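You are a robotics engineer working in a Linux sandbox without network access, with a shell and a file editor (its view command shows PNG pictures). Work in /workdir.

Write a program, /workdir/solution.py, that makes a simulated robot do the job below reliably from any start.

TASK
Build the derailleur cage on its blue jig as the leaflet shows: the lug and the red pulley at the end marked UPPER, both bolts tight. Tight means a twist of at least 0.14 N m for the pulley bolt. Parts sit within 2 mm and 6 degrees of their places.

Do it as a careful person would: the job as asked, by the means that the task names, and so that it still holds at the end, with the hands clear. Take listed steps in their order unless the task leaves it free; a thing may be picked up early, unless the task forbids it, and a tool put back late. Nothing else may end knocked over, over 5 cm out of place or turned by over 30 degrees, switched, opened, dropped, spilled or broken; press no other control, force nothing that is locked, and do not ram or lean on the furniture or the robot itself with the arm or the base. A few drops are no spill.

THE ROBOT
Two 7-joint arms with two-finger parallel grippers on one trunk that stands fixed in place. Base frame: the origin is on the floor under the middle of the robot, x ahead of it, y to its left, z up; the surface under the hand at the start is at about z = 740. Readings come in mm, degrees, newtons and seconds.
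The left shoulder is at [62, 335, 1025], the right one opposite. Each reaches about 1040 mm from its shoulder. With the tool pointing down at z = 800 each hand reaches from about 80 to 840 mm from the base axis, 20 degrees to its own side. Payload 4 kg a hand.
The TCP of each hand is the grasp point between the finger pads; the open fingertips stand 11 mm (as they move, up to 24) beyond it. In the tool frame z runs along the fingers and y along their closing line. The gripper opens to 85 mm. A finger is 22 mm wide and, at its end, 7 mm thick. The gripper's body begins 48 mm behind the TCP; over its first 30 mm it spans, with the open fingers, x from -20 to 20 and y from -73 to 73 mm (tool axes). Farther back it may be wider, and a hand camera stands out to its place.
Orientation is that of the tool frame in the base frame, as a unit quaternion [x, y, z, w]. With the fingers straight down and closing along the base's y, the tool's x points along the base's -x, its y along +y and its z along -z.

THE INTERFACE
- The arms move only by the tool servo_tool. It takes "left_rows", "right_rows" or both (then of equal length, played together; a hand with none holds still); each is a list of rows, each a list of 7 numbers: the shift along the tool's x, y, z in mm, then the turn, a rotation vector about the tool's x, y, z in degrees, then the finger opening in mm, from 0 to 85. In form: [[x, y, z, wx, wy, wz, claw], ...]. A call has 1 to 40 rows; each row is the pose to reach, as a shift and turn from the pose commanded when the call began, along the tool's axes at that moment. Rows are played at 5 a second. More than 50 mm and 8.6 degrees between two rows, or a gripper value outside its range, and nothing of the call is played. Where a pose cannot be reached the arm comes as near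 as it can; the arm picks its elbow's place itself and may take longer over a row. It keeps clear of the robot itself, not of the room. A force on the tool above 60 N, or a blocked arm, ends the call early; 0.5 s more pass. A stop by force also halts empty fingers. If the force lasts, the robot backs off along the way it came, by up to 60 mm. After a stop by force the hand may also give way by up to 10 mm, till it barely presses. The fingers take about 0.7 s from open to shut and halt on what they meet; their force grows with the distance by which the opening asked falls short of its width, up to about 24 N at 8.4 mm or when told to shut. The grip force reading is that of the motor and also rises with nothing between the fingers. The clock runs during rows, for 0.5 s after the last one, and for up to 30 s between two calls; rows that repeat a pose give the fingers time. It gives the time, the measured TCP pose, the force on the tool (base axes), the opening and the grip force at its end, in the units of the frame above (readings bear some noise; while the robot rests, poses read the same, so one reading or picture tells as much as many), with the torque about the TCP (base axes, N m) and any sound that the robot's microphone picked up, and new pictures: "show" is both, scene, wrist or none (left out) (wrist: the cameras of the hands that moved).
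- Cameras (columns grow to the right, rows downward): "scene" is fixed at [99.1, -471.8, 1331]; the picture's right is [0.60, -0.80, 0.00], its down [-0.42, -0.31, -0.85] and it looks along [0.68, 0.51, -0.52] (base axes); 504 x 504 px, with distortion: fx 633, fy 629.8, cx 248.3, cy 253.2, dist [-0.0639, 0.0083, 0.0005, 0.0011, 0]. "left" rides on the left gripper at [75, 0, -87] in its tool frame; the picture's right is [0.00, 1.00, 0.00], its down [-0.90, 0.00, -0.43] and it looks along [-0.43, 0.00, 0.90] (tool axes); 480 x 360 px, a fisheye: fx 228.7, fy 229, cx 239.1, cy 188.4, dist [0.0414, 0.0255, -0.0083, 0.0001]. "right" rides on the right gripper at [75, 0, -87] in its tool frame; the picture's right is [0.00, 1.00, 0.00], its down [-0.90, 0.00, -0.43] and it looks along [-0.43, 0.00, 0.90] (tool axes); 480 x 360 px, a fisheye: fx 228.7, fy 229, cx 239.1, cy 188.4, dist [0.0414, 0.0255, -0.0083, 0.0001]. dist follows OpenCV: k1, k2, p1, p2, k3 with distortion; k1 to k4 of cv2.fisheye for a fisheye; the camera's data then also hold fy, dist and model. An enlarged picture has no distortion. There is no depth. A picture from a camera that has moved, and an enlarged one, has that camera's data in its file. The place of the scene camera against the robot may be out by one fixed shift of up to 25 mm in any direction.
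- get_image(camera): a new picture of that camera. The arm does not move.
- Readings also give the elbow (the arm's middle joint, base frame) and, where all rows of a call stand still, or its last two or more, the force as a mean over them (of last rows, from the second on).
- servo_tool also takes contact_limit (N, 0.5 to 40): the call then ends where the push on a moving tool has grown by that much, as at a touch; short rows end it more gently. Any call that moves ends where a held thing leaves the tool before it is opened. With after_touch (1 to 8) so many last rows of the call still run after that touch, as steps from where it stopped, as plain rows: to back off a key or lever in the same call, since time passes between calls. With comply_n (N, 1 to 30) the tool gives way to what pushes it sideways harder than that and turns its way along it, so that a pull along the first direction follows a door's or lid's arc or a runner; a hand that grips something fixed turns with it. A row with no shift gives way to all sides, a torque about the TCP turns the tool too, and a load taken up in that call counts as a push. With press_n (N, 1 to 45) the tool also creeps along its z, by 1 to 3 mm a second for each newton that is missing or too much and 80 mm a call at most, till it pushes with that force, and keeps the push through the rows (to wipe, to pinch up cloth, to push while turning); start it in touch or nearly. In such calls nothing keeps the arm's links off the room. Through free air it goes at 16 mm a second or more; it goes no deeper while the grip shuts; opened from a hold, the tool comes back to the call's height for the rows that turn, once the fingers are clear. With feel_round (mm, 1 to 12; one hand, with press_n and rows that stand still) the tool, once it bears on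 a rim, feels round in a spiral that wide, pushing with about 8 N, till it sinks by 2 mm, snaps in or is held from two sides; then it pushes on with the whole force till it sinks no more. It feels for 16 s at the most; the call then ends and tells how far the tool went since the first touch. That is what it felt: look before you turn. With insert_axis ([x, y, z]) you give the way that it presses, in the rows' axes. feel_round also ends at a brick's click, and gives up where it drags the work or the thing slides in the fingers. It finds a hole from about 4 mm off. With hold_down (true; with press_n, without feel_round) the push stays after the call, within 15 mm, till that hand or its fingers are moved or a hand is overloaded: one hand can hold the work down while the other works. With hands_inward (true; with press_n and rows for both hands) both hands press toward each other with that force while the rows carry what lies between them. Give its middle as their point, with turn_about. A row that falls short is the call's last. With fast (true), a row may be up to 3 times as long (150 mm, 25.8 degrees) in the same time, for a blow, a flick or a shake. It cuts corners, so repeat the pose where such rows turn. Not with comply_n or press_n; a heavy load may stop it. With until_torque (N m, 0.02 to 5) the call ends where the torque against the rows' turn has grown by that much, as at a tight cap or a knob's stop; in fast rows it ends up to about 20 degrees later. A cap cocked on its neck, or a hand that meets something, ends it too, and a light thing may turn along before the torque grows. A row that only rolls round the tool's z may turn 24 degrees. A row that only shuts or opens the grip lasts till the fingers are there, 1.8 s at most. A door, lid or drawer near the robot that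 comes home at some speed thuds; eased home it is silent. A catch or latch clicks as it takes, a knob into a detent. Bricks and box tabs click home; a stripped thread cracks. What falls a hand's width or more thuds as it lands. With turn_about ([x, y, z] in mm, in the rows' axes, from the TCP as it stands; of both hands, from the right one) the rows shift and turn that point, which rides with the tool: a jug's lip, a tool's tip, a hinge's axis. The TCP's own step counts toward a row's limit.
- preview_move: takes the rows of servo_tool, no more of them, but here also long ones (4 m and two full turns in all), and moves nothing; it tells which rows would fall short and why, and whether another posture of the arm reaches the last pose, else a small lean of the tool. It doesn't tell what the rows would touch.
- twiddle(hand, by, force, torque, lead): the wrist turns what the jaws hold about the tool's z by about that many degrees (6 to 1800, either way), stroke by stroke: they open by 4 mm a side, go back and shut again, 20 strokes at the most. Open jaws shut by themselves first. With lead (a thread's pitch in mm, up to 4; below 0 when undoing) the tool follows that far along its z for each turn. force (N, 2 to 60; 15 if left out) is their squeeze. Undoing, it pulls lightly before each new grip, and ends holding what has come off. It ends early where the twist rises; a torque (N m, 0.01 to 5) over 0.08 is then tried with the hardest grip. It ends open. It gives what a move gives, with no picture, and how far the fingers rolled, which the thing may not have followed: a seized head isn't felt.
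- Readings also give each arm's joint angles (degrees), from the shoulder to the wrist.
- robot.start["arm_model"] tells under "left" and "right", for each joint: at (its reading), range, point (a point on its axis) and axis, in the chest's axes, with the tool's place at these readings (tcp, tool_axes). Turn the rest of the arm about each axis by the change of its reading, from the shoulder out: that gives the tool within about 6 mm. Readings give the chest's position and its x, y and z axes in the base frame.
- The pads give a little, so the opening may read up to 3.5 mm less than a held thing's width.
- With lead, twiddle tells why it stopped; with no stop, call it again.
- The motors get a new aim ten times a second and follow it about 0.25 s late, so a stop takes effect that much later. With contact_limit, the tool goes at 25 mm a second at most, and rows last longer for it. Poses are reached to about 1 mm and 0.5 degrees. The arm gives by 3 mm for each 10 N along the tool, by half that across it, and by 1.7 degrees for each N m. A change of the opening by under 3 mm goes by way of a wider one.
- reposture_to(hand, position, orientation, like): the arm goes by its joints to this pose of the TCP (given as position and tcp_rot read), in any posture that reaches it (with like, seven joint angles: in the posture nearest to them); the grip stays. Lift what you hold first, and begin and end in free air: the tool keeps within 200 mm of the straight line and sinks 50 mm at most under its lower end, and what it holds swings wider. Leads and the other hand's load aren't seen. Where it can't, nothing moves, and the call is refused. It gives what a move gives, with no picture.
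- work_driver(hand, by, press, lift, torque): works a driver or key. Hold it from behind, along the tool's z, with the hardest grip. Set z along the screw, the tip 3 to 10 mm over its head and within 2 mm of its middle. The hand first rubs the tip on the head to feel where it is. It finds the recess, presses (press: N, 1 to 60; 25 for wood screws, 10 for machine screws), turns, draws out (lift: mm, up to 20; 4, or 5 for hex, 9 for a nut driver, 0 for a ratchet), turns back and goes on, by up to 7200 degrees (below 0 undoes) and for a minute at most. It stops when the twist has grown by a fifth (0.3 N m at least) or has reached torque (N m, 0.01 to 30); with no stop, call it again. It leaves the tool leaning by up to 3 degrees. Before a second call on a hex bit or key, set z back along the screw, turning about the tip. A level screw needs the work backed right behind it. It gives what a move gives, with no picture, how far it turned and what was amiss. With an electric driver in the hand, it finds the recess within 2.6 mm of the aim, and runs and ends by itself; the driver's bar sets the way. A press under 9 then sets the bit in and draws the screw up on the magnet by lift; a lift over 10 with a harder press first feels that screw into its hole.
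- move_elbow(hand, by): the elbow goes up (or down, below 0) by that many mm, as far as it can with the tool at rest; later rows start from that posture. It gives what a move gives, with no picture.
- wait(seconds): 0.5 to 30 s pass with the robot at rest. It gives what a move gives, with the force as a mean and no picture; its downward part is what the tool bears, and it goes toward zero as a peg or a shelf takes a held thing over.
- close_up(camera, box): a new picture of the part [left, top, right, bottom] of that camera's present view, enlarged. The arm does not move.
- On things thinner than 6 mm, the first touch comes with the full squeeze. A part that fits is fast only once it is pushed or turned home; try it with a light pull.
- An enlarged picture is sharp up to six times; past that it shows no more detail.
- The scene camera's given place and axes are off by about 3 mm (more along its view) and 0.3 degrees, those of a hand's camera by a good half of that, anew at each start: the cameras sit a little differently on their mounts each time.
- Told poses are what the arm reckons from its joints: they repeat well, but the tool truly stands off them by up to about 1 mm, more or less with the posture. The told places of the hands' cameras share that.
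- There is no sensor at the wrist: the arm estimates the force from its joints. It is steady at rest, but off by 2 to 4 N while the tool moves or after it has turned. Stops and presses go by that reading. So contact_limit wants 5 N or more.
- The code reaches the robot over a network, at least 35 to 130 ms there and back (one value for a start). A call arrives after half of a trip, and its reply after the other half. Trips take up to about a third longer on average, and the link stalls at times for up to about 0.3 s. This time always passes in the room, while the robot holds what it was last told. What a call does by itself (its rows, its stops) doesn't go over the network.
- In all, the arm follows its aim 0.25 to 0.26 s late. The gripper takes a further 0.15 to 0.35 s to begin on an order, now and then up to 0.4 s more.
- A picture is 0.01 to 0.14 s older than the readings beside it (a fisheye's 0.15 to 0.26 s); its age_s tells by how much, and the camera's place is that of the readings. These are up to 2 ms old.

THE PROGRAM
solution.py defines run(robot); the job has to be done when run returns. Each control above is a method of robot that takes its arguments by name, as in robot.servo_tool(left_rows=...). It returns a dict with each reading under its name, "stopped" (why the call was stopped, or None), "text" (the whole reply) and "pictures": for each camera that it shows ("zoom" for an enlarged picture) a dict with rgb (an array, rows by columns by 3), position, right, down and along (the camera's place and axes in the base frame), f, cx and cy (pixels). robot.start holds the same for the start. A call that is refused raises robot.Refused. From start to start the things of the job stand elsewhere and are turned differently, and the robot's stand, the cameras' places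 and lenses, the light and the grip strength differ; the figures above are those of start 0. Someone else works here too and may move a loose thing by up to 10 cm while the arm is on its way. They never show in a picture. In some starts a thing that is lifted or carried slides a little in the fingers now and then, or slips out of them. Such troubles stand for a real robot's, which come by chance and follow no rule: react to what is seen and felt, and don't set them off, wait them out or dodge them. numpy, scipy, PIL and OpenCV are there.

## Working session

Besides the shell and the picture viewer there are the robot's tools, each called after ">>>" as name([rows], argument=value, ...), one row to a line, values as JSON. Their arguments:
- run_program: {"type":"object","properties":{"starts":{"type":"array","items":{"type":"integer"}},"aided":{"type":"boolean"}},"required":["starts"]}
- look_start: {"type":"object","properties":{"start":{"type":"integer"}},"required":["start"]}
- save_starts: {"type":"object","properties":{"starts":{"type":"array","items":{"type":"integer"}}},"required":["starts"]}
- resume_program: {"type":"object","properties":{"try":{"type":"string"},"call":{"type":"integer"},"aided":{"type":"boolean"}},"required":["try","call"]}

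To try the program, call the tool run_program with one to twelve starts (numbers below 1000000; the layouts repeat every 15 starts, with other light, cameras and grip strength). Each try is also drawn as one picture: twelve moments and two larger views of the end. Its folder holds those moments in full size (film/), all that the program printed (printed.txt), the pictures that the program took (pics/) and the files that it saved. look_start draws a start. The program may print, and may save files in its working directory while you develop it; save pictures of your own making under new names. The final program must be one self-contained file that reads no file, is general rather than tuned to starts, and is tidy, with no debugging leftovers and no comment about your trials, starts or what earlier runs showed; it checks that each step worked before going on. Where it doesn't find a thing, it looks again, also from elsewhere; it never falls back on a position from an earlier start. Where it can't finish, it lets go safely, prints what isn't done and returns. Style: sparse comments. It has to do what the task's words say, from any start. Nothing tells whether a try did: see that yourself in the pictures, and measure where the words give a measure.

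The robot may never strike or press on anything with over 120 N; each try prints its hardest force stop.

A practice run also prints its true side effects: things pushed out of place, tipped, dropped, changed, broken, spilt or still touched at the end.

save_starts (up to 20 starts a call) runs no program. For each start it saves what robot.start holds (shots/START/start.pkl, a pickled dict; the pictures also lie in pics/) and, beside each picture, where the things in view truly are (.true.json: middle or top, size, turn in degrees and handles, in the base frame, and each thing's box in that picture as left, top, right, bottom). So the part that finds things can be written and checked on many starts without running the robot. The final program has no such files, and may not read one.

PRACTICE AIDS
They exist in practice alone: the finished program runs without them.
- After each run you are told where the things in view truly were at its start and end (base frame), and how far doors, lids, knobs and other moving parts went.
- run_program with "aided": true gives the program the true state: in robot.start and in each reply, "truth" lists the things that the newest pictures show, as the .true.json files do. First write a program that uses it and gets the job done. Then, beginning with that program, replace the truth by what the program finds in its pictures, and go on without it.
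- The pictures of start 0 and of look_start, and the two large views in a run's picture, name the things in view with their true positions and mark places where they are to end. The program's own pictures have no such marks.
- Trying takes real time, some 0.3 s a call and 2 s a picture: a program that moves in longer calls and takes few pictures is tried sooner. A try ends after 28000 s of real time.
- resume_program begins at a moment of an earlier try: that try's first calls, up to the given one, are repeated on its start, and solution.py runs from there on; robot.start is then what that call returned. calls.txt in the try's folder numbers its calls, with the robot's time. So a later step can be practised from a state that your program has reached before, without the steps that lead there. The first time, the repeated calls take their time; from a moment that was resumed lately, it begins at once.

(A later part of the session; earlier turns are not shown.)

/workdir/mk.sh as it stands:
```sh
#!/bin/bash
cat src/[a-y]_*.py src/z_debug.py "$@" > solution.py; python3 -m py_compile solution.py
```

```bash
cd /workdir && cat dev/e23.py && cat src/z_debug.py && cat src/k_bolts.py src/l_main.py
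```

```text
def run(robot):
    robot=Counted(robot);cell=Cell(robot);cell.find_bench();B=cell.bench
    B.parts_tray = fit_slab(cell.survey(B.parts_tray((30, 15, 0)), [PURPLE]), tray_outline, B.parts_tray);B.place_fixtures()
    for st in STEPS[10:]:B.fitted[st]=Part(st.kind,B.seat(st))
    arm=take_driver(cell)
    k=int(robot.start['left_position'][0]*10)%3
    top=B.jig([(-46,25,50),(0,70,50),(30,-60,50)][k])
    cell.travel(arm,hand_for(arm.held.pose,top+15*EZ,0))
    arm.grip(46,46,46,46,0,0)
    with suppress(Trouble):check_hold(cell,arm)
    print(succeeds(robot,return_driver,cell))
    quiet()
_run=run
def run(robot):
    try:_run(robot)
    except Exception:
        import traceback;print(traceback.format_exc());quiet()
import pickle as _pk, time as _time
np.set_printoptions(precision=2, suppress=True, linewidth=200)
_N = [0]; _ELB = [380]; _LOG = []
def note(*a):
    print(f'[{_N[0]}]', *[round(x, 2) if isinstance(x, float) else x for x in a], flush=True)
def keep(tag, **data):
    with open('keep.pkl', 'ab') as f: _pk.dump((_N[0], tag, _plain(data)), f)
def _plain(x):
    if isinstance(x, Pose): return ('Pose', x.p, x.R)
    if isinstance(x, View): return ('View', {k: _plain(v) for k, v in x.__dict__.items() if not k.startswith('_')})
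    if isinstance(x, dict): return {k: _plain(v) for k, v in x.items()}
    if isinstance(x, list): return [_plain(v) for v in x]
    return x
def _filled(r):
    st = dict(r.start); st['pictures'] = dict(st.get('pictures') or {})
    for c in ('left', 'right', 'scene'):
        if c not in st['pictures']: st['pictures'][c] = r.get_image(camera=c)['pictures'][c]; _N[0] += 1
    return st
class Counted:
    def __init__(s, r):
        _ROBOT.append(s); s._r = r; s.start = _filled(r); s.Refused = r.Refused; s.truth = r.start.get('truth')
    def __getattr__(s, n):
        f = getattr(s._r, n)
        def call(**k):
            _N[0] += 1
            r = f(**k)
            if 'left_elbow' in r and r['left_elbow'][1] > _ELB[0] + 15: _ELB[0] = r['left_elbow'][1]; note('elbow', r['left_elbow'], r['left_position'])
            if r.get('truth'): s.truth = r['truth']
            extra = [l for l in r['text'].split('\n') if not l.startswith(('time_s', 'left_', 'right_', 'chest', 'left joints', 'right joints')) and 'of its own' not in l and l.strip()]
            if extra and n not in ('preview_move', 'get_image'): note('  ' + n, ' | '.join(extra).replace('the force on the tool changed by as much as was asked; the commanded pose now lies on the row\'s line, as far along as the tool got', 'touch'))
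            return r
        return call
def quiet(): print('.'+' '*2600+'.')

_ROBOT = []
_NM = {'dust shield': 'dust shield', 'pulley bush': 'bush', 'pulley bolt': 'bolt', 'upper pulley': 'red pulley', 'lower pulley': 'purple pulley', 'outer cage plate': 'outer plate', 'inner cage plate': 'inner plate', 'hex driver': 'driver'}
def judge(tag, part):
    T = [t for t in (_ROBOT[0].truth or []) if _NM.get(t['name']) == part.kind.name] if _ROBOT else []
    c = part.pose({'bolt': (0, 0, -4.5), 'outer plate': (4.4, -3, 5.5), 'driver': (0, 0, -22.3)}.get(part.kind.name, (0, 0, 0)))
    if not T: return note('  ' + tag, part.kind.name, part.pose.p, round(tilt_of(part.pose.axis))) if tag == 'found' else None
    t = min(T, key=lambda t: norm(c - t['centre']))
    note('  T', tag, part.kind.name, t['centre'], 'err', np.round(c - t['centre'], 1), 'tilt', round(tilt_of(part.pose.axis)), t['tilt'], 'yaw', round(part.pose.yaw), t['yaw'])
def _yl(P): return round(Arm.yaw_of(P.R)), round(float(np.degrees(np.arcsin(P.R[2, 0]))))
def show_plan(plan, part): return f'{plan.arm.name} pick{_yl(plan.grasp)} drop{_yl(plan.drop)} local{np.round(plan.grasp.local(part.pose.p) - (0, 0, tip_length(part.kind.width)), 1)} open {plan.opening} {plan.shallow}'
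def judge_bolts(arm, socket, *a):
    r = _ROBOT[0]; o = []
    if r.truth and not a:
        r.get_image(camera='left' if arm.name == 'right' else 'right')
        o = [(t['name'][:3], int(t['yaw']), t['tilt'], int(t['foot_top_z'][0])) for t in r.truth if t['name'] in ('outer cage plate', 'hex driver') or t['name'] == 'pulley bolt' and gap(t['centre'], socket) < 9]
    note('  turn', *a, np.round(arm.pose(arm.held.pose.p) - socket, 1), arm.force, *o)
# ---------------------------------------------------------------- screwing the bolts in

PITCH, HEAD_HOME = .8, JIG_SEAT + 17.3
TURN_STEP, EASE, TIGHT = 5., 14., .14
WAITING, SIGHTING = vec(-17, 0, 24), vec(-17, 0, 13)


def finger_stroke(arm, head, yaw):
    """Turns the head clockwise by two thirds of a turn, and comes back with open fingers."""
    rows = [(turn, 0, 16) for turn in range(24, 121, 24)] + [(120, 0, 0)] * 2
    rows += [(turn, .8, 0) for turn in range(120, -121, -24)] + [(-120, .8, 16)] * 2
    rows += [(turn, 0, 16) for turn in range(-120, 1, 24)]
    grasp = head + (tip_length(BOLT.width) - 1) * EZ
    arm.move(Pose(grasp, tool_axes(yaw)), claw=16, step=4, contact_limit=10)
    poses = [Pose(arm.aim.p - sink * EZ, arm.aim.R @ rot(-.998 * turn * EZ)) for turn, sink, _ in rows]
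    reply = arm.play(poses, [claw for _, _, claw in rows])
    if reply['stopped']:
        arm.grip(16, 16)
        if 'left the tool' not in reply['text']:
            raise Trouble('the fingers met something while turning the bolt')


def run_in(cell, end):
    """Spins a bolt down with the fingers until its head is seen to be on the plate."""
    bolt, home = cell.bench.seated(BOLT, end), TABLE + HEAD_HOME
    arm = cell.nearest_arm(bolt.pose.p, 8)
    hover = overhead(arm, bolt.pose.p)
    for attempt in range(5):
        try:
            head = cell.inspect(arm, hover, HEAD, bolt.pose, 16, 65 * (attempt > 1))
            if head is None or gap(head.p, bolt.pose.p) > 5:
                raise Trouble('the head of the bolt is not in sight')
            judge('head', Part(BOLT, head))  #D
            if attempt and head.p[2] < home + 2.3:
                bolt.pose.p[2] = home
                return
            for stroke in range(11):
                sunk = min(stroke * PITCH * 2 / 3, bolt.pose.p[2] - home)
                finger_stroke(arm, at_height(head.p, bolt.pose.p[2] - sunk), hover.yaw)
        except Trouble as trouble:
            print(f'Setback: {trouble}.')
        arm.move(hover, step=8)
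    raise Stuck('a bolt does not run into its thread')


def driver_grip(lean):
    """The driver's pose in the hand."""
    R = tool_axes(0, lean).T
    return Pose(5 * EZ - HANDLE_GRIP * R[:, 2], R)


def hand_for(held, tip, yaw):
    """The pose of the hand that stands the driver upright on this point."""
    R = tool_axes(yaw, heading((-held.axis[2], held.axis[0])))
    return Pose(tip - R @ held.p, R)


def sweep(bench, arm, held, tip, lift):
    """The longest run of yaws, clockwise, at which the hand can hold the driver on this point."""
    solids, runs = bench.fixed, [[]]
    for yaw in heading(tip - arm.shoulder) - np.arange(-65, 66, TURN_STEP):
        pose = hand_for(held, tip, yaw)
        if strain(arm, pose) + strain(arm, pose.shifted(lift * EZ)) < np.inf and freedom(solids, [pose], hand_points(45)) > 1:
            runs[-1].append(yaw)
        else:
            runs.append([])
    return max(runs, key=len)


def take_driver(cell):
    """Draws the driver with the arm and the lean that can turn it furthest; None where the holder is empty."""
    bench, mouth = cell.bench, cell.bench.tube_mouth
    options = []
    for arm, lean in product(cell.arms, range(8, 37, 4)):
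        held = driver_grip(lean)
        yaws = sweep(bench, arm, held, mouth - TUBE_DEPTH * EZ, TUBE_DEPTH + 15)
        steps = min(len(sweep(bench, arm, held, bench.seated(BOLT, end).pose.p, 18)) for end in (UPPER, LOWER))
        if yaws:
            merit = min(steps, 23) + min(len(yaws), 13) - lean / 10 - gap(arm.shoulder, mouth) / 50
            options.append((merit, arm, held, yaws[len(yaws) // 4:][:7]))
    if not options:
        raise Stuck('the driver is out of reach')
    _, arm, held, yaws = best_of(options)
    note('driver', arm.name, held.p, yaws[0], best_of(options)[0])  #D
    over = within_reach(arm, hand_for(held, mouth + 40 * EZ, yaws[0]))
    cell.travel(arm, over, 46)
    arrived = arm.move(hand_for(held, mouth - TUBE_DEPTH * EZ, yaws[0]), step=8, contact_limit=12)
    if arrived:
        arm.grip(0, 0)
        bench.driver = []
    if not holds(arm, DRIVER):
        arm.grip(46, 46)
        arm.move(over, step=10)
        if arrived:
            return None
        raise Trouble('the fingers did not get round the driver')
    arm.held, cell.stowing_yaw = Part(DRIVER, held), yaws[-1]
    arm.move(*(within_reach(arm, arm.aim.shifted((TUBE_DEPTH + rise) * EZ)) for rise in (15, 24)), step=6)
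    check_hold(cell, arm)
    return arm


def pick_up_driver(cell):
    """Takes the driver from where it has fallen, in a grip that can stand it in its holder."""
    seat = Pose(cell.bench.tube_mouth + (HANDLE_GRIP - TUBE_DEPTH) * EZ)
    cell.last_seen[HANDLE] = cell.last_seen.get(DRIVER, seat.p)
    for _ in range(3):
        part, plan, direct = approach(cell, HANDLE, seat)
        pick(cell, part, plan)
        if direct:
            plan.arm.held, cell.stowing_yaw = Part(DRIVER, plan.arm.held.pose @ DRIVER_TIP), Arm.yaw_of(plan.drop.R)
            return plan.arm
        lay_down(cell, plan.arm, plan.drop.R)
    raise Trouble('the driver lies awkwardly')


def arm_with_driver(cell):
    for arm in cell.arms:
        if arm.held and arm.held.kind is DRIVER:
            return arm
    empty_hands(cell)
    return take_driver(cell) or pick_up_driver(cell)


def watch(cell, watcher, outline, top):
    """Brings the free hand's camera to bear on a round opening, and measures where that is."""
    R = tool_axes(-15 * watcher.side, 20)
    for x, y, z in ((0, 195, 185), (-45, 195, 165), (35, 200, 210)):
        stand = Pose(top + (x, y * watcher.side, z) - R @ CAMERA_MOUNT.p, R)
        stand = stand.shifted((55 - clearance(cell.bench.neighbours, stand.p, 55.)) * EZ)
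        cell.travel(watcher, within_reach(watcher, stand), 0., alone=False)
        opening = cell.measure(watcher, outline, Pose(top), 20, floor=2.)
        if opening:
            return opening.p
    raise Trouble('the place for the tip of the driver is not in sight')


def sight_bit(arm, watcher, opening, yaw, height_known=True):
    """Holds the tip beside an opening and corrects how the driver sits in the hand from the other hand's picture.

    The driver tilts and slides across the fingers' closing line, which shows only where the camera looks along that."""
    hover_bit(arm, opening + SIGHTING, yaw)
    guess, pivot = arm.load, arm.pose.R[:, 1]
    view = watcher.zoom(guess.p, 20)
    side_on = abs(pivot @ level(heading(guess.p - view.pose.p))) > .65
    pose, tilts = guess, np.arange(-3, 4) if side_on else [0]
    for outline, step, reach in ((bit_outline, 3, 11), (shaft_outline, 2, 1), (shaft_outline, .7, 1)):
        poses = [Pose(pose.p, rot(step * tilt * pivot) @ pose.R) for tilt in tilts]
        score, found = best_of(slide_search(view, outline, poses, reach))
        if outline is bit_outline and score < .45:
            note('bit not seen', score)  #D
            return
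        pose = found if outline is bit_outline else Pose(pose.p, found.R)
    pose.p = fit_pose([(view, -smooth(view.rgb.mean(2), .8))], bit_outline, pose, (5, 5, .01, 2, 2, .01))[0].p
    note('bit', pose.p - guess.p, turn_of(pose.R @ guess.R.T) @ pivot, score, pose.local(arm.pose(5 * EZ)))  #D
    keep('bit', views=[view], outline='bit_outline', fit=pose, score=score)  #D
    if side_on and not height_known:
        ray, sideways = pose.p - view.pose.p, pivot @ (pose.p - guess.p)
        pose.p -= ray * (sideways - np.clip(sideways, -1.5, 1.5)) / (pivot @ ray)
    arm.held.pose = arm.pose.inverse() @ pose


def hover_bit(arm, point, yaw):
    """Brings the tip to a point, upward first."""
    rise = max(point[2] - arm.aim(arm.held.pose.p)[2], 0)
    arm.move(arm.aim.shifted(rise * EZ), hand_for(arm.held.pose, point, yaw), step=4, settle=2)


def probe(arm, spot, yaw, above=3.):
    """Lowers the tip onto a spot; gives how far below that it comes to rest."""
    hover_bit(arm, spot + above * EZ, yaw)
    arm.shift(-(above + 14) * EZ, step=1, contact_limit=7, pressing=True)
    judge_bolts(arm, spot)  #D
    return spot[2] - arm.load.p[2]


def gauge_bit(arm, watcher, opening, yaw, surround):
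    """Finds the height of the tip by a touch on the surface beside an opening."""
    sight_bit(arm, watcher, opening, yaw, height_known=False)
    for offset in ((-7.8, 0, 0), (-6, 8, 0), (-6, -8, 0)):
        depth = probe(arm, at_height(opening + offset, surround), yaw, 12)
        if depth < 12.5:
            arm.held.pose.p += depth * arm.pose.R[2]
            return
    hover_bit(arm, opening + WAITING, yaw)
    raise Trouble('the tip of the driver touches nothing')


def set_bit(arm, watcher, socket, yaw):
    """Feels for the place where the bit sinks below the rim of the head; gives the height of that rim, or None."""
    sight_bit(arm, watcher, socket, yaw)
    rise, ray = -probe(arm, socket - 2.8 * EX, yaw, 6), watcher.pose(watcher.lens.pose.p) - socket
    socket = socket + ray * max(rise, -.8) / ray[2]
    if -2 < rise < 4 and any(.6 < probe(arm, socket + offset, yaw) < 4.7 for offset in spiral(.8, heading(ray))[1:]):
        return socket[2]
    return None


def is_tight(twists):
    """The readings scatter, so few of them have to be well over the mark."""
    return any(np.mean(twists[-n:]) > TIGHT + max(.5 / n ** .5 - .08, .02) for n in range(3, len(twists) + 1))


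def twist_home(arm, rim, yaws, twists):
    """Turns clockwise until the bolt is tight or the hand can turn no further.

    Once the bit is in, it eases off after each step, and the difference between the two readings goes into twists."""
    def torque_at(yaw):
        spot[:] = at_height((spot + arm.load.p) / 2, arm.load.p[2] - 5)
        arm.move(hand_for(arm.held.pose, spot, yaw), pressing=True, settle=1)
        judge_bolts(arm, at_height(spot, rim), round(yaw), arm.torque[2])  #D
        return arm.torque[2]

    spot, yaw, engaged_at, step = arm.aim(arm.held.pose.p), yaws[0], yaws[0] - 55, TURN_STEP
    while yaw > yaws[-1] and not is_tight(twists):
        if arm.load.p[2] < rim - 2:
            engaged_at = max(engaged_at, yaw)
        yaw -= step
        loaded = torque_at(yaw)
        if yaw + EASE < engaged_at:
            twists.append(loaded - torque_at(yaw + EASE))
            step = 2 if np.mean(twists[-2:]) > TIGHT else TURN_STEP
    note('twists', np.array(twists), is_tight(twists))  #D
    torque_at(yaw + .7 * EASE)


def draw_bit(arm, watcher, pulley):
    """Draws the bit out with a waggle, and makes sure that the cage stays on the jig."""
    def pulley_range():
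        view = watcher.zoom(pulley.pose.p, 40)
        poses = [Pose(pulley.pose.p, R) for R in pulley.kind.resting]
        return gap(best_of(slide_search(view, pulley.kind.outline, poses, 10))[1].p, view.pose.p)

    def is_free_at(rise):
        for _ in range(3):
            if arm.load.p[2] < bottom[2] + rise - .8:
                arm.shift((bottom[2] + rise - arm.load.p[2]) * EZ, step=1.5, settle=1)
        lifted = pulley_range() - at_rest
        note('drawn', arm.load.p - bottom, lifted)  #D
        return lifted < 2

    bottom, yaw, at_rest = arm.load.p, arm.yaw, pulley_range()
    for swing in (4, 7, 10, 7, 10, 13):
        poses = [hand_for(arm.held.pose, bottom + rise * EZ + (.5 + swing / 15) * level(70 * k) * (rise < 5),
                          yaw + swing * level(90 * k)[1]) for k, rise in enumerate(np.linspace(-1, 5.5, 13))]
        arm.move(*poses, settle=1, pressing=True)
        if is_free_at(5.5) and is_free_at(8.5):
            judge_bolts(arm, bottom)  #D
            return
        arm.shift((bottom[2] - 1 - arm.load.p[2]) * EZ, step=1, contact_limit=9, pressing=True)
    raise Stuck('the bit is jammed in a bolt')


def tighten(cell, end):
    """One hand works the driver while the camera of the other watches its tip."""
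    top = cell.bench.seated(BOLT, end).pose.p + 3 * EZ
    pulley, twists = cell.bench.seated(RED if end == UPPER else PURPLE, end), []
    for _ in range(8):
        arm = arm_with_driver(cell)
        watcher, held = cell.other(arm), arm.held.pose
        yaws = sweep(cell.bench, arm, held, top, 15)
        if len(yaws) < 14 or gap(held.local(5 * EZ), (0, 0)) > 7 or tilt_of(-held.axis) > 46:
            return_driver(cell)
            continue
        side_on = min(yaws, key=abs)
        cell.travel(arm, hand_for(held, top + WAITING, side_on), alone=gap(arm.load.p, top) > 40)
        socket = watch(cell, watcher, head_face, top)
        pulley.pose.p[:2] = socket[:2]
        gauge_bit(arm, watcher, socket, side_on, TABLE + HEAD_HOME - 3)
        check_hold(cell, arm)
        rim = set_bit(arm, watcher, socket, yaws[0])
        if rim:
            twist_home(arm, rim, yaws, twists)
            draw_bit(arm, watcher, pulley)
        sight_bit(arm, watcher, socket, side_on)
        if is_tight(twists):
            return
    raise Trouble('a bolt does not come tight')


def enter_tube(cell, arm, yaw):
    """Brings the bit into the mouth of its holder; gives where that is."""
    watcher, mouth = cell.other(arm), cell.bench.tube_mouth
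    cell.travel(arm, hand_for(arm.held.pose, mouth + WAITING, yaw))
    with suppress(Trouble):
        mouth = watch(cell, watcher, tube_outline, mouth)
    check_hold(cell, arm)
    gauge_bit(arm, watcher, mouth, yaw, mouth[2])
    sight_bit(arm, watcher, mouth, yaw)
    for offset in spiral(2.2, yaw)[1:]:
        check_hold(cell, arm)
        if probe(arm, mouth + offset, yaw) > 8:
            return mouth + offset
    hover_bit(arm, mouth + WAITING, yaw)
    raise Trouble('the driver does not go into its holder')


def return_driver(cell):
    arm, bench = arm_with_driver(cell), cell.bench
    yaws = sweep(bench, arm, arm.held.pose, bench.tube_mouth - TUBE_DEPTH * EZ, TUBE_DEPTH + 15)
    yaw = min(yaws, key=lambda yaw: abs(yaw - cell.stowing_yaw), default=cell.stowing_yaw)
    mouth = enter_tube(cell, arm, yaw)
    for offset in spiral(2, yaw)[1:6]:
        if arm.load.p[2] > mouth[2] - 35:
            arm.move(hand_for(arm.held.pose, at_height(mouth + offset, arm.load.p[2] + 1), yaw), pressing=True)
            arm.shift((mouth[2] - TUBE_DEPTH - arm.load.p[2]) * EZ, step=3, contact_limit=12, pressing=True)
            note('tube end', arm.load.p - mouth, arm.force)  #D
    if arm.load.p[2] > mouth[2] - 16:
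        arm.shift(32 * EZ, step=4)
        raise Trouble('the driver jams in its holder')
    bench.driver, arm.held = Part(DRIVER, Pose(mouth - TUBE_DEPTH * EZ)).solids, None
    arm.grip(32, 46)
    arm.move(*(within_reach(arm, arm.aim.shifted(rise * EZ)) for rise in (55, 95)), step=12)


# ---------------------------------------------------------------- the job

def square_up(cell):
    """Checks that the cage lies on the jig; a light pinch straightens it where it has turned on its pins."""
    bench, plate = cell.bench, cell.bench.seated(INNER, 0)
    seat = Pose(plate.pose.p, bench.jig.R)
    plan = choose(cell, [plate], seat)[1]
    arm, hover = plan.arm, plan.drop.shifted(HOVER * EZ)
    for attempt in range(3):
        pose = cell.inspect(arm, hover, INNER, seat, 30, 65)
        if pose is None or norm(pose.p - seat.p) > 3.5 or tilt_of(pose.axis) > 6:
            raise Trouble('the cage is not seen to lie on its jig')
        judge('final', Part(INNER, pose))  #D
        if abs(wrap(pose.yaw - seat.yaw, 180)) < 1.2 + attempt / 2:
            return
        if arm.move(plan.drop.shifted(at_height(pose.p - seat.p, 0)), step=3, contact_limit=8):
            arm.grip(15, 15, 30, 30)
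        arm.move(hover, step=8)
    raise Trouble('the cage lies askew on its jig')


def clear_hands(cell):
    if any(arm.held and arm.held.kind is DRIVER for arm in cell.arms):
        return_driver(cell)
    empty_hands(cell)
    for arm in sorted(cell.arms, key=lambda arm: -arm.aim.p[2]):
        cell.park(arm)


def jobs():
    yield 'finding the jig', Cell.find_bench
    yield 'finding the parts', Cell.take_stock
    for step in STEPS:
        yield f'fitting the {describe(step)}', fit, step
        if step.kind is BOLT:
            yield f'screwing in the {describe(step)}', run_in, step.end
    for step in STEPS[:-3:-1]:
        yield f'tightening the {describe(step)}', tighten, step.end
    yield 'putting the driver back', return_driver
    yield 'checking the cage', square_up


def succeeds(robot, action, *arguments):
    for _ in range(3):
        try:
            action(*arguments)
            return True
        except (Trouble, robot.Refused) as trouble:
            print(f'Setback: {trouble}.')
        except Stuck as stuck:
            print(f'Giving up: {stuck}.')
            break
    return False


def run(robot):
    robot = Counted(robot)  #D
    cell, waiting = Cell(robot), list(jobs())
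    while waiting:
        name, action, *arguments = waiting[0]
        note('=====', name, _time.process_time())  #D
        if not succeeds(robot, action, cell, *arguments):
            break
        del waiting[0]
    undone = [name for name, *_ in waiting]
    if not succeeds(robot, clear_hands, cell):
        undone.append('drawing the hands back')
    print('Not done: ' + '; '.join(undone) + '.' if undone else 'The cage is built and both bolts are tight.')
    quiet()  #D
```

```bash
cd /workdir && ./mk.sh dev/e23.py
```

```text
(no output)
```

>>> run_program(starts=[3,9,1], aided=true)

```text
start 3: the program ran to its end; ended at 152 s after 73 calls; force stops 0; side effects: none; picture: runs/050_start3/film.png
truly, at the start (base frame, mm): outer cage plate middle [651.0, 314.0, 767.0], turned -90.0 degrees; inner cage plate middle [730.0, 314.0, 761.0], turned -94.0 degrees; upper pulley middle [708.0, -15.0, 762.0], turned -90.0 degrees; pulley bush middle [660.0, -15.0, 762.0], turned -90.0 degrees; dust shield middle [626.0, 2.0, 761.0], turned -90.0 degrees; dust shield middle [626.0, -74.0, 761.0], turned -90.0 degrees; lower pulley middle [708.0, -93.0, 762.0], turned -90.0 degrees; pulley bush middle [660.0, -95.0, 762.0], turned -90.0 degrees; dust shield middle [626.0, -36.0, 761.0], turned -90.0 degrees; dust shield middle [626.0, -112.0, 761.0], turned -90.0 degrees; pulley bolt middle [840.0, 62.0, 747.0], turned -108.0 degrees; nineteen tooth sprocket middle [628.0, -256.0, 788.0], turned 90.0 degrees; seventeen tooth sprocket middle [683.0, -256.0, 784.0], turned 90.0 degrees; fifteen tooth sprocket middle [628.0, -372.0, 780.0], turned 90.0 degrees; hex driver middle [768.0, -103.0, 815.0], turned -90.0 degrees; twenty-five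 tooth sprocket middle [737.0, -257.0, 801.0], turned 90.0 degrees
truly, at the end (base frame, mm): outer cage plate middle [651.0, 314.0, 767.0], turned -90.0 degrees; inner cage plate middle [730.0, 314.0, 761.0], turned -94.0 degrees; upper pulley middle [833.0, -26.0, 742.0], turned 152.0 degrees; pulley bush middle [660.0, -15.0, 762.0], turned -90.0 degrees; dust shield middle [626.0, 2.0, 761.0], turned -90.0 degrees; dust shield middle [626.0, -74.0, 761.0], turned -90.0 degrees; lower pulley middle [708.0, -93.0, 762.0], turned -90.0 degrees; pulley bush middle [660.0, -95.0, 762.0], turned -90.0 degrees; dust shield middle [626.0, -36.0, 761.0], turned -90.0 degrees; dust shield middle [626.0, -112.0, 761.0], turned -90.0 degrees; pulley bolt middle [840.0, 62.0, 747.0], turned -108.0 degrees; pulley bolt middle [817.0, -57.0, 743.0], turned 11.0 degrees; hex driver middle [767.0, -104.0, 816.0], turned 152.0 degrees; twenty-five tooth sprocket middle [737.0, -257.0, 801.0], turned 90.0 degrees; twenty-three tooth sprocket middle [738.0, -372.0, 797.0], turned 90.0 degrees; twenty-one tooth sprocket middle [683.0, -372.0, 793.0], turned 90.0 degrees
                                                                                                                                                                                                                                                                                                                                                                                                                                                                                                                                                                                                                                                                                                                                                                                                                                                                                                                                                                                                                                                                                                                                                                                                                                                                   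                                                                                                                                                                                                                                                                                                                                                                                                                                                                                                                                                                                                                                                                                                                                                                                                                                                                                                                                                                                                                                                                                                                                                                                                                                                                                                                               .

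start 9: the program ran to its end; ended at 176 s after 100 calls; force stops 0; side effects: none; picture: runs/050_start9/film.png
truly, at the start (base frame, mm): outer cage plate middle [651.0, 114.0, 767.0], turned -90.0 degrees; inner cage plate middle [738.0, 114.0, 761.0], turned -92.0 degrees; upper pulley middle [708.0, -215.0, 762.0], turned -90.0 degrees; pulley bush middle [660.0, -215.0, 762.0], turned -90.0 degrees; dust shield middle [626.0, -198.0, 761.0], turned -90.0 degrees; dust shield middle [626.0, -274.0, 761.0], turned -90.0 degrees; lower pulley middle [708.0, -293.0, 762.0], turned -90.0 degrees; pulley bush middle [660.0, -295.0, 762.0], turned -90.0 degrees; dust shield middle [626.0, -236.0, 761.0], turned -90.0 degrees; dust shield middle [626.0, -312.0, 761.0], turned -90.0 degrees; pulley bolt middle [757.0, -91.0, 747.0], turned -149.0 degrees; pulley bolt middle [758.0, -219.0, 755.0], turned -91.0 degrees; nineteen tooth sprocket middle [628.0, -456.0, 788.0], turned 90.0 degrees; hex driver middle [768.0, -303.0, 815.0], turned -90.0 degrees; seventeen tooth sprocket middle [683.0, -456.0, 784.0], turned 90.0 degrees; twenty-five tooth sprocket middle [737.0, -457.0, 801.0], turned 90.0 degrees
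truly, at the end (base frame, mm): outer cage plate middle [651.0, 114.0, 767.0], turned -90.0 degrees; inner cage plate middle [738.0, 114.0, 761.0], turned -92.0 degrees; upper pulley middle [708.0, -215.0, 762.0], turned -90.0 degrees; pulley bush middle [660.0, -215.0, 762.0], turned -90.0 degrees; dust shield middle [626.0, -198.0, 761.0], turned -90.0 degrees; dust shield middle [626.0, -274.0, 761.0], turned -90.0 degrees; lower pulley middle [708.0, -293.0, 762.0], turned -90.0 degrees; pulley bush middle [660.0, -295.0, 762.0], turned -90.0 degrees; dust shield middle [626.0, -236.0, 761.0], turned -90.0 degrees; dust shield middle [626.0, -312.0, 761.0], turned -90.0 degrees; pulley bolt middle [757.0, -91.0, 747.0], turned -149.0 degrees; pulley bolt middle [758.0, -219.0, 755.0], turned -91.0 degrees; hex driver middle [769.0, -303.0, 816.0], turned -103.0 degrees; twenty-five tooth sprocket middle [737.0, -457.0, 801.0], turned 90.0 degrees; seventeen tooth sprocket middle [683.0, -456.0, 784.0], turned 90.0 degrees; nineteen tooth sprocket middle [628.0, -456.0, 788.0], turned 90.0 degrees
                                                                                                                                                                                                                                                                                                                                                                                                                                                                                                                                                                                                                                                                                                                                                                                                                                                                                                                                                                                                                                                                                                                                                                                                                                                                                                                              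                                                                                                                                                                                                                                                                                                                                                                                                                                                                                                                                                                                                                                                                                                                                                                                                                                                                                                                                                                                                                                                                                                                                                                                                                                                                    .

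start 1: the program ran to its end; ended at 117 s after 56 calls; force stops 0; side effects: none; picture: runs/050_start1/film.png
truly, at the start (base frame, mm): outer cage plate middle [551.0, 214.0, 767.0], turned -90.0 degrees; inner cage plate middle [619.0, 219.0, 756.0], turned -90.0 degrees; upper pulley middle [608.0, -115.0, 762.0], turned -90.0 degrees; pulley bush middle [560.0, -115.0, 762.0], turned -90.0 degrees; dust shield middle [526.0, -98.0, 761.0], turned -90.0 degrees; dust shield middle [526.0, -174.0, 761.0], turned -90.0 degrees; lower pulley middle [608.0, -193.0, 762.0], turned -90.0 degrees; pulley bush middle [560.0, -195.0, 762.0], turned -90.0 degrees; dust shield middle [526.0, -136.0, 761.0], turned -90.0 degrees; dust shield middle [527.0, -225.0, 755.0], turned -94.0 degrees; pulley bolt middle [745.0, -89.0, 747.0], turned -63.0 degrees; pulley bolt middle [764.0, -131.0, 747.0], turned 150.0 degrees; hex driver middle [668.0, -203.0, 815.0], turned -90.0 degrees; nineteen tooth sprocket middle [528.0, -356.0, 788.0], turned 90.0 degrees; seventeen tooth sprocket middle [583.0, -356.0, 784.0], turned 90.0 degrees; twenty-five tooth sprocket middle [637.0, -357.0, 801.0], turned 90.0 degrees
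truly, at the end (base frame, mm): outer cage plate middle [551.0, 214.0, 767.0], turned -90.0 degrees; inner cage plate middle [619.0, 219.0, 756.0], turned -90.0 degrees; upper pulley middle [608.0, -115.0, 762.0], turned -90.0 degrees; pulley bush middle [560.0, -115.0, 762.0], turned -90.0 degrees; dust shield middle [526.0, -98.0, 761.0], turned -90.0 degrees; dust shield middle [526.0, -174.0, 761.0], turned -90.0 degrees; lower pulley middle [608.0, -193.0, 762.0], turned -90.0 degrees; pulley bush middle [560.0, -195.0, 762.0], turned -90.0 degrees; dust shield middle [526.0, -136.0, 761.0], turned -90.0 degrees; dust shield middle [527.0, -225.0, 755.0], turned -94.0 degrees; pulley bolt middle [745.0, -89.0, 747.0], turned -63.0 degrees; pulley bolt middle [764.0, -131.0, 747.0], turned 150.0 degrees; hex driver middle [669.0, -203.0, 815.0], turned -166.0 degrees; twenty-five tooth sprocket middle [637.0, -357.0, 801.0], turned 90.0 degrees; twenty-three tooth sprocket middle [638.0, -472.0, 797.0], turned 90.0 degrees; twenty-one tooth sprocket middle [583.0, -472.0, 793.0], turned 90.0 degrees
                                                                                                                                                                                                                                                                                                                                                                                                                                                                                                                                                                                                                                                                                                                                                                                                                                                                                                                                                                                                                                                                                                                                                                                                                                                                                                                           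                                                                                                                                                                                                                                                                                                                                                                                                                                                                                                                                                                                                                                                                                                                                                                                                                                                                                                                                                                                                                                                                                                                                                                                                                                                                       .
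```

```bash
cd /workdir; for s in 3 9 1; do echo "## $s"; cut -c1-160 runs/050_start$s/printed.txt | grep -v '^\. ' | grep -v touch | head -40; done
```

```text
## 3
[2] calibration left 0.94 [ 0.99  0.26 -0.84] [-0.01 -0.05  0.12]
[4] calibration right 0.93 [ 2.64 -1.06 -0.83] [ 0.02  0.02 -0.06]
[15]    seen purple pulley [707.   -92.66 762.5 ] 0.0 13.94 0.77
[15]   T found purple pulley [708.0, -93.0, 762.0] err [-1.   0.3  0.5] tilt 0 0 yaw 14 -90.0
[15] driver left [-42.25   0.    84.47] -16.77 16.56
[22]   servo_tool heard: thud
[22] driver left [-42.25   0.    84.47] -16.77 16.56
[31]    seen driver [697.42  40.26 753.5 ] 90.01 90.16 0.79
[31]   T found driver [675.0, 41.0, 753.0] err [ 0.1 -0.7  0.5] tilt 90 90 yaw 90 -90.0
[31] plan driver [697.42  40.26 753.5 ] False 3.91 left pick(0, 10) drop(-45, 10) local[-7.5  0.  -5. ] open 30 False
[35] inspect driver [0.53 0.29 0.01] 89.98 0.85
[35]   T pre driver [675.0, 41.0, 753.0] err [ 0.6 -0.4  0.5] tilt 90 90 yaw -89 -90.0
[35] plan driver [697.95  40.55 753.51] False 3.3 left pick(0, 10) drop(-45, 10) local[-7.5 -0.  -5. ] open 30 False
[38] gripped 25.2 [0.1 0.3 1.2] [ 0.49 -0.34  0.26] [-7.89 -0.35 18.9 ]
[48]    seen driver [537.98 130.02 753.53] 89.93 37.74 0.78
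[48]   T found driver [522.0, 146.0, 753.0] err [ 0.3 -0.2  0.5] tilt 90 90 yaw 38 -135.0
[48] plan driver [537.98 130.02 753.53] True 2.81 left pick(-45, -32) drop(-75, 58) local[-0.  0. -8.] open 34 False
[52] inspect driver [ 0.82 -0.03  0.08] 90.21 0.77
[52]   T pre driver [522.0, 146.0, 753.0] err [ 1.1 -0.2  0.7] tilt 90 90 yaw -137 -135.0
[52] plan driver [538.8  130.   753.61] True 2.5 left pick(-45, -32) drop(-75, 58) local[-0.   0.  -6.8] open 34 False
[55] gripped 25.5 [-0.1 -0.4  1.1] [-0.07 -0.   -0.  ] [-0.09 -0.25 17.47]
[59] measure [ 766.81 -101.88  793.5 ] [-0.55  0.78 -0.  ] 0.0 [0.58] 0.77
[61] bit [-0.61  0.28 -0.  ] 0.0 0.8 [-10.11   0.52  96.69]
[64]   turn [ 0.9 -0.   0.1] [0.8 0.3 2.2] ('out', -90, 0, 760) ('hex', 154, 0, 793)
[66] bit [ 0.17  0.27 -0.  ] 0.0 0.78 [-9.88  0.29 96.84]
[69]   turn [  0.6  -0.2 -13.7] [ 0.  -1.2 -0.4] ('out', -90, 0, 760) ('hex', 154, 0, 779)
[71] tube end [  0.7    0.05 -44.2 ] [ 0.3  0.4 -0.6]
True
## 9
[2] calibration left 0.91 [ 2.76 -2.15 -5.18] [ 0.01  0.02 -0.12]
[4] calibration right 0.98 [ 0.61  0.66 -1.1 ] [ 0.12 -0.04 -0.09]
[15]    seen purple pulley [ 709.69 -292.38  762.5 ] 0.0 13.82 0.76
[15]   T found purple pulley [708.0, -293.0, 762.0] err [1.7 0.6 0.5] tilt 0 0 yaw 14 -90.0
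[15] driver right [-12.53   0.    94.12] 37.47 20.9
[21] driver right [-12.53   0.    94.12] 37.47 20.9
[30]    seen driver [620.28 -74.78 753.65] 89.67 -129.99 0.84
[30]   T found driver [626.0, -54.0, 753.0] err [1.2 0.4 0.5] tilt 90 90 yaw -130 162.0
[30] plan driver [620.28 -74.78 753.65] True 2.85 right pick(-108, -32) drop(-60, 58) local[ 0. -0. -8.] open 34 False
[34] inspect driver [-0.62 -1.42  0.22] 90.46 0.74
[34]   T pre driver [626.0, -54.0, 753.0] err [ 0.5 -1.   1. ] tilt 90 90 yaw 92 162.0
[34] plan driver [619.66 -76.2  753.87] True 2.2 right pick(-108, -32) drop(-60, 58) local[ 0. -0. -8.] open 34 False
[37] gripped 25.3 [-0.7 -0.7  1.2] [ 0.26 -0.15 -0.07] [ 0.02  0.17 16.15]
[40]   servo_tool left hand out of reach, approached as far as the arm can: row 13 (row 13: the arm would meet the other arm; short by 4.0 mm and 0.0 degrees)
[41]   servo_tool left hand out of reach, approached as far as the arm can: row 1 (row 1: the arm would meet the other arm; short by 8.0 mm and 0.0 degrees)
[43] bit [-1.38 -2.59 -0.  ] 0.0 0.98 [-10.89   2.56  95.89]
[44]   servo_tool right hand out of reach, approached as far as the arm can: row 4 (row 4: the arm would meet the other arm; short by 4.0 mm and 0.0 degrees)
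[46]   turn [-3.2 -0.1  0.9] [ 0.8 -0.7  0.1] ('out', -90, 0, 760) ('hex', -102, 0, 793)
[48] bit [ 0.72 -0.61 -0.  ] 0.0 0.98 [-11.8    2.28  96.83]
[49]   servo_tool right hand out of reach, approached as far as the arm can: row 3 (row 3: the arm would meet the other arm; short by 3.0 mm and 0.0 degrees)
[51]   turn [-12.8  -1.3  -0.1] [-2.1 -1.7  0.6] ('out', -90, 0, 760) ('hex', -102, 1, 793)
[54]   turn [ 0.6  0.2 -0. ] [ 0.2  1.7 -1. ] ('out', -90, 0, 760) ('hex', -102, 0, 793)
[55]   servo_tool right hand out of reach, approached as far as the arm can: row 3 (row 3: the arm would meet the other arm; short by 4.0 mm and 0.0 degrees)
[57]   turn [ 3.  -3.5 -0. ] [-0.9  0.9  0.5] ('out', -90, 0, 760) ('hex', -102, 0, 793)
[60]   turn [-0.4 -1.2  0.1] [ 0.2 -1.4  1.1] ('out', -90, 0, 760) ('hex', -102, 0, 793)
[61]   servo_tool right hand out of reach, approached as far as the arm can: row 3 (row 3: the arm would meet the other arm; short by 4.0 mm and 0.0 degrees)
[63]   turn [ 3.7 -0.9 -0.3] [2.2 0.4 0.8] ('out', -90, 0, 760) ('hex', -102, 1, 793)
[64]   servo_tool right hand out of reach, approached as far as the arm can: row 2 (row 2: the arm would meet the other arm; short by 4.0 mm and 0.0 degrees)
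[66]   turn [-0.2 -2.4  0. ] [-1.1 -1.2  0.7] ('out', -90, 0, 760) ('hex', -102, 1, 793)
[69]   turn [ 0.1  0.8 -0.1] [-0.6  0.8  0.3] ('out', -90, 0, 760) ('hex', -102, 0, 793)
[72]   turn [ 0.2  0.6 -0.1] [ 1.3 -0.4  0.7] ('out', -90, 0, 760) ('hex', -102, 0, 793)
[73]   servo_tool right hand out of reach, approached as far as the arm can: row 4 (row 4: the arm would meet the other arm; short by 4.0 mm and 0.0 degrees)
[75]   turn [ 2.8 -3.7  0.1] [-1.  -0.7  2.3] ('out', -90, 0, 760) ('hex', -102, 0, 793)
[78]   turn [0.7 0.  0.1] [ 0.1  0.2 -0.1] ('out', -90, 0, 760) ('hex', -102, 0, 793)
[79]   servo_tool right hand out of reach, approached as far as the arm can: row 3 (row 3: the arm would meet the other arm; short by 5.0 mm and 0.0 degrees)
[81]   turn [ 7.8 -3.1 -0.1] [-0.1  2.1 -1.3] ('out', -90, 0, 760) ('hex', -102, 1, 793)
[84]   turn [ 0.4 -0.1  0. ] [-0.2 -0.3  2.8] ('out', -90, 0, 760) ('hex', -102, 1, 793)
[85]   servo_tool right hand out of reach, approached as far as the arm can: row 3 (row 3: the arm would meet the other arm; short by 4.0 mm and 0.0 degrees)
[87]   turn [ 0.4 -6.9  0.1] [2.2 0.  0.9] ('out', -90, 0, 760) ('hex', -102, 1, 793)
[88]   servo_tool right hand out of reach, approached as far as the arm can: row 3 (row 3: the arm would meet the other arm; short by 4.0 mm and 1.0 degrees)
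## 1
[2] calibration left 0.99 [-0.43 -0.16  0.28] [ 0.02  0.05 -0.05]
[4] calibration right 0.98 [-1.01  1.17  2.92] [0.03 0.06 0.01]
[15]    seen purple pulley [ 607.58 -192.99  762.5 ] 0.0 13.74 0.8
[15]   T found purple pulley [608.0, -193.0, 762.0] err [-0.4  0.   0.5] tilt 0 0 yaw 14 -90.0
[15] driver right [-12.53   0.    94.12] 47.15 22.72
[21] driver right [-12.53   0.    94.12] 47.15 22.72
[31]    seen driver [436.13 124.77 754.16] 90.83 64.01 0.84
[31]   T found driver [451.0, 139.0, 753.0] err [1.3 1.2 1.5] tilt 91 90 yaw 64 134.0
[31] plan driver [436.13 124.77 754.16] True 3.36 left pick(-136, -33) drop(-90, 58) local[ 0.  0. -8.] open 34 False
[35] inspect driver [-1.54 -1.76 -0.46] 89.56 0.64
[35]   T pre driver [451.0, 139.0, 753.0] err [-0.3 -0.5  0.5] tilt 90 90 yaw 156 134.0
[35] plan driver [434.59 123.01 753.7 ] True 2.65 left pick(-136, -32) drop(-90, 58) local[-0.  0. -8.] open 34 False
[38] gripped 25.3 [ 0.9 -0.3  2.2] [ 0.41 -0.68  0.57] [ 0.16  0.83 16.62]
[42] measure [ 668.62 -201.74  793.5 ] [1.38 1.51 0.  ] -0.0 [0.48] 0.73
[44] bit [0.99 1.22 0.  ] 0.0 0.61 [-8.66 -1.   96.06]
[47]   turn [ 0.7 -0.  -0.6] [ 2.  -0.7  0.3] ('out', -90, 0, 760) ('hex', -166, 1, 793)
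[49] bit [-0.12 -0.72  0.  ] 0.0 0.61 [-9.39 -0.9  95.42]
[52]   turn [ -0.   -0.2 -14.3] [-1.8  1.  -0.5] ('out', -90, 0, 760) ('hex', -166, 1, 778)
[54] tube end [  0.56  -0.09 -44.91] [0.9 0.6 1.2]
True
```

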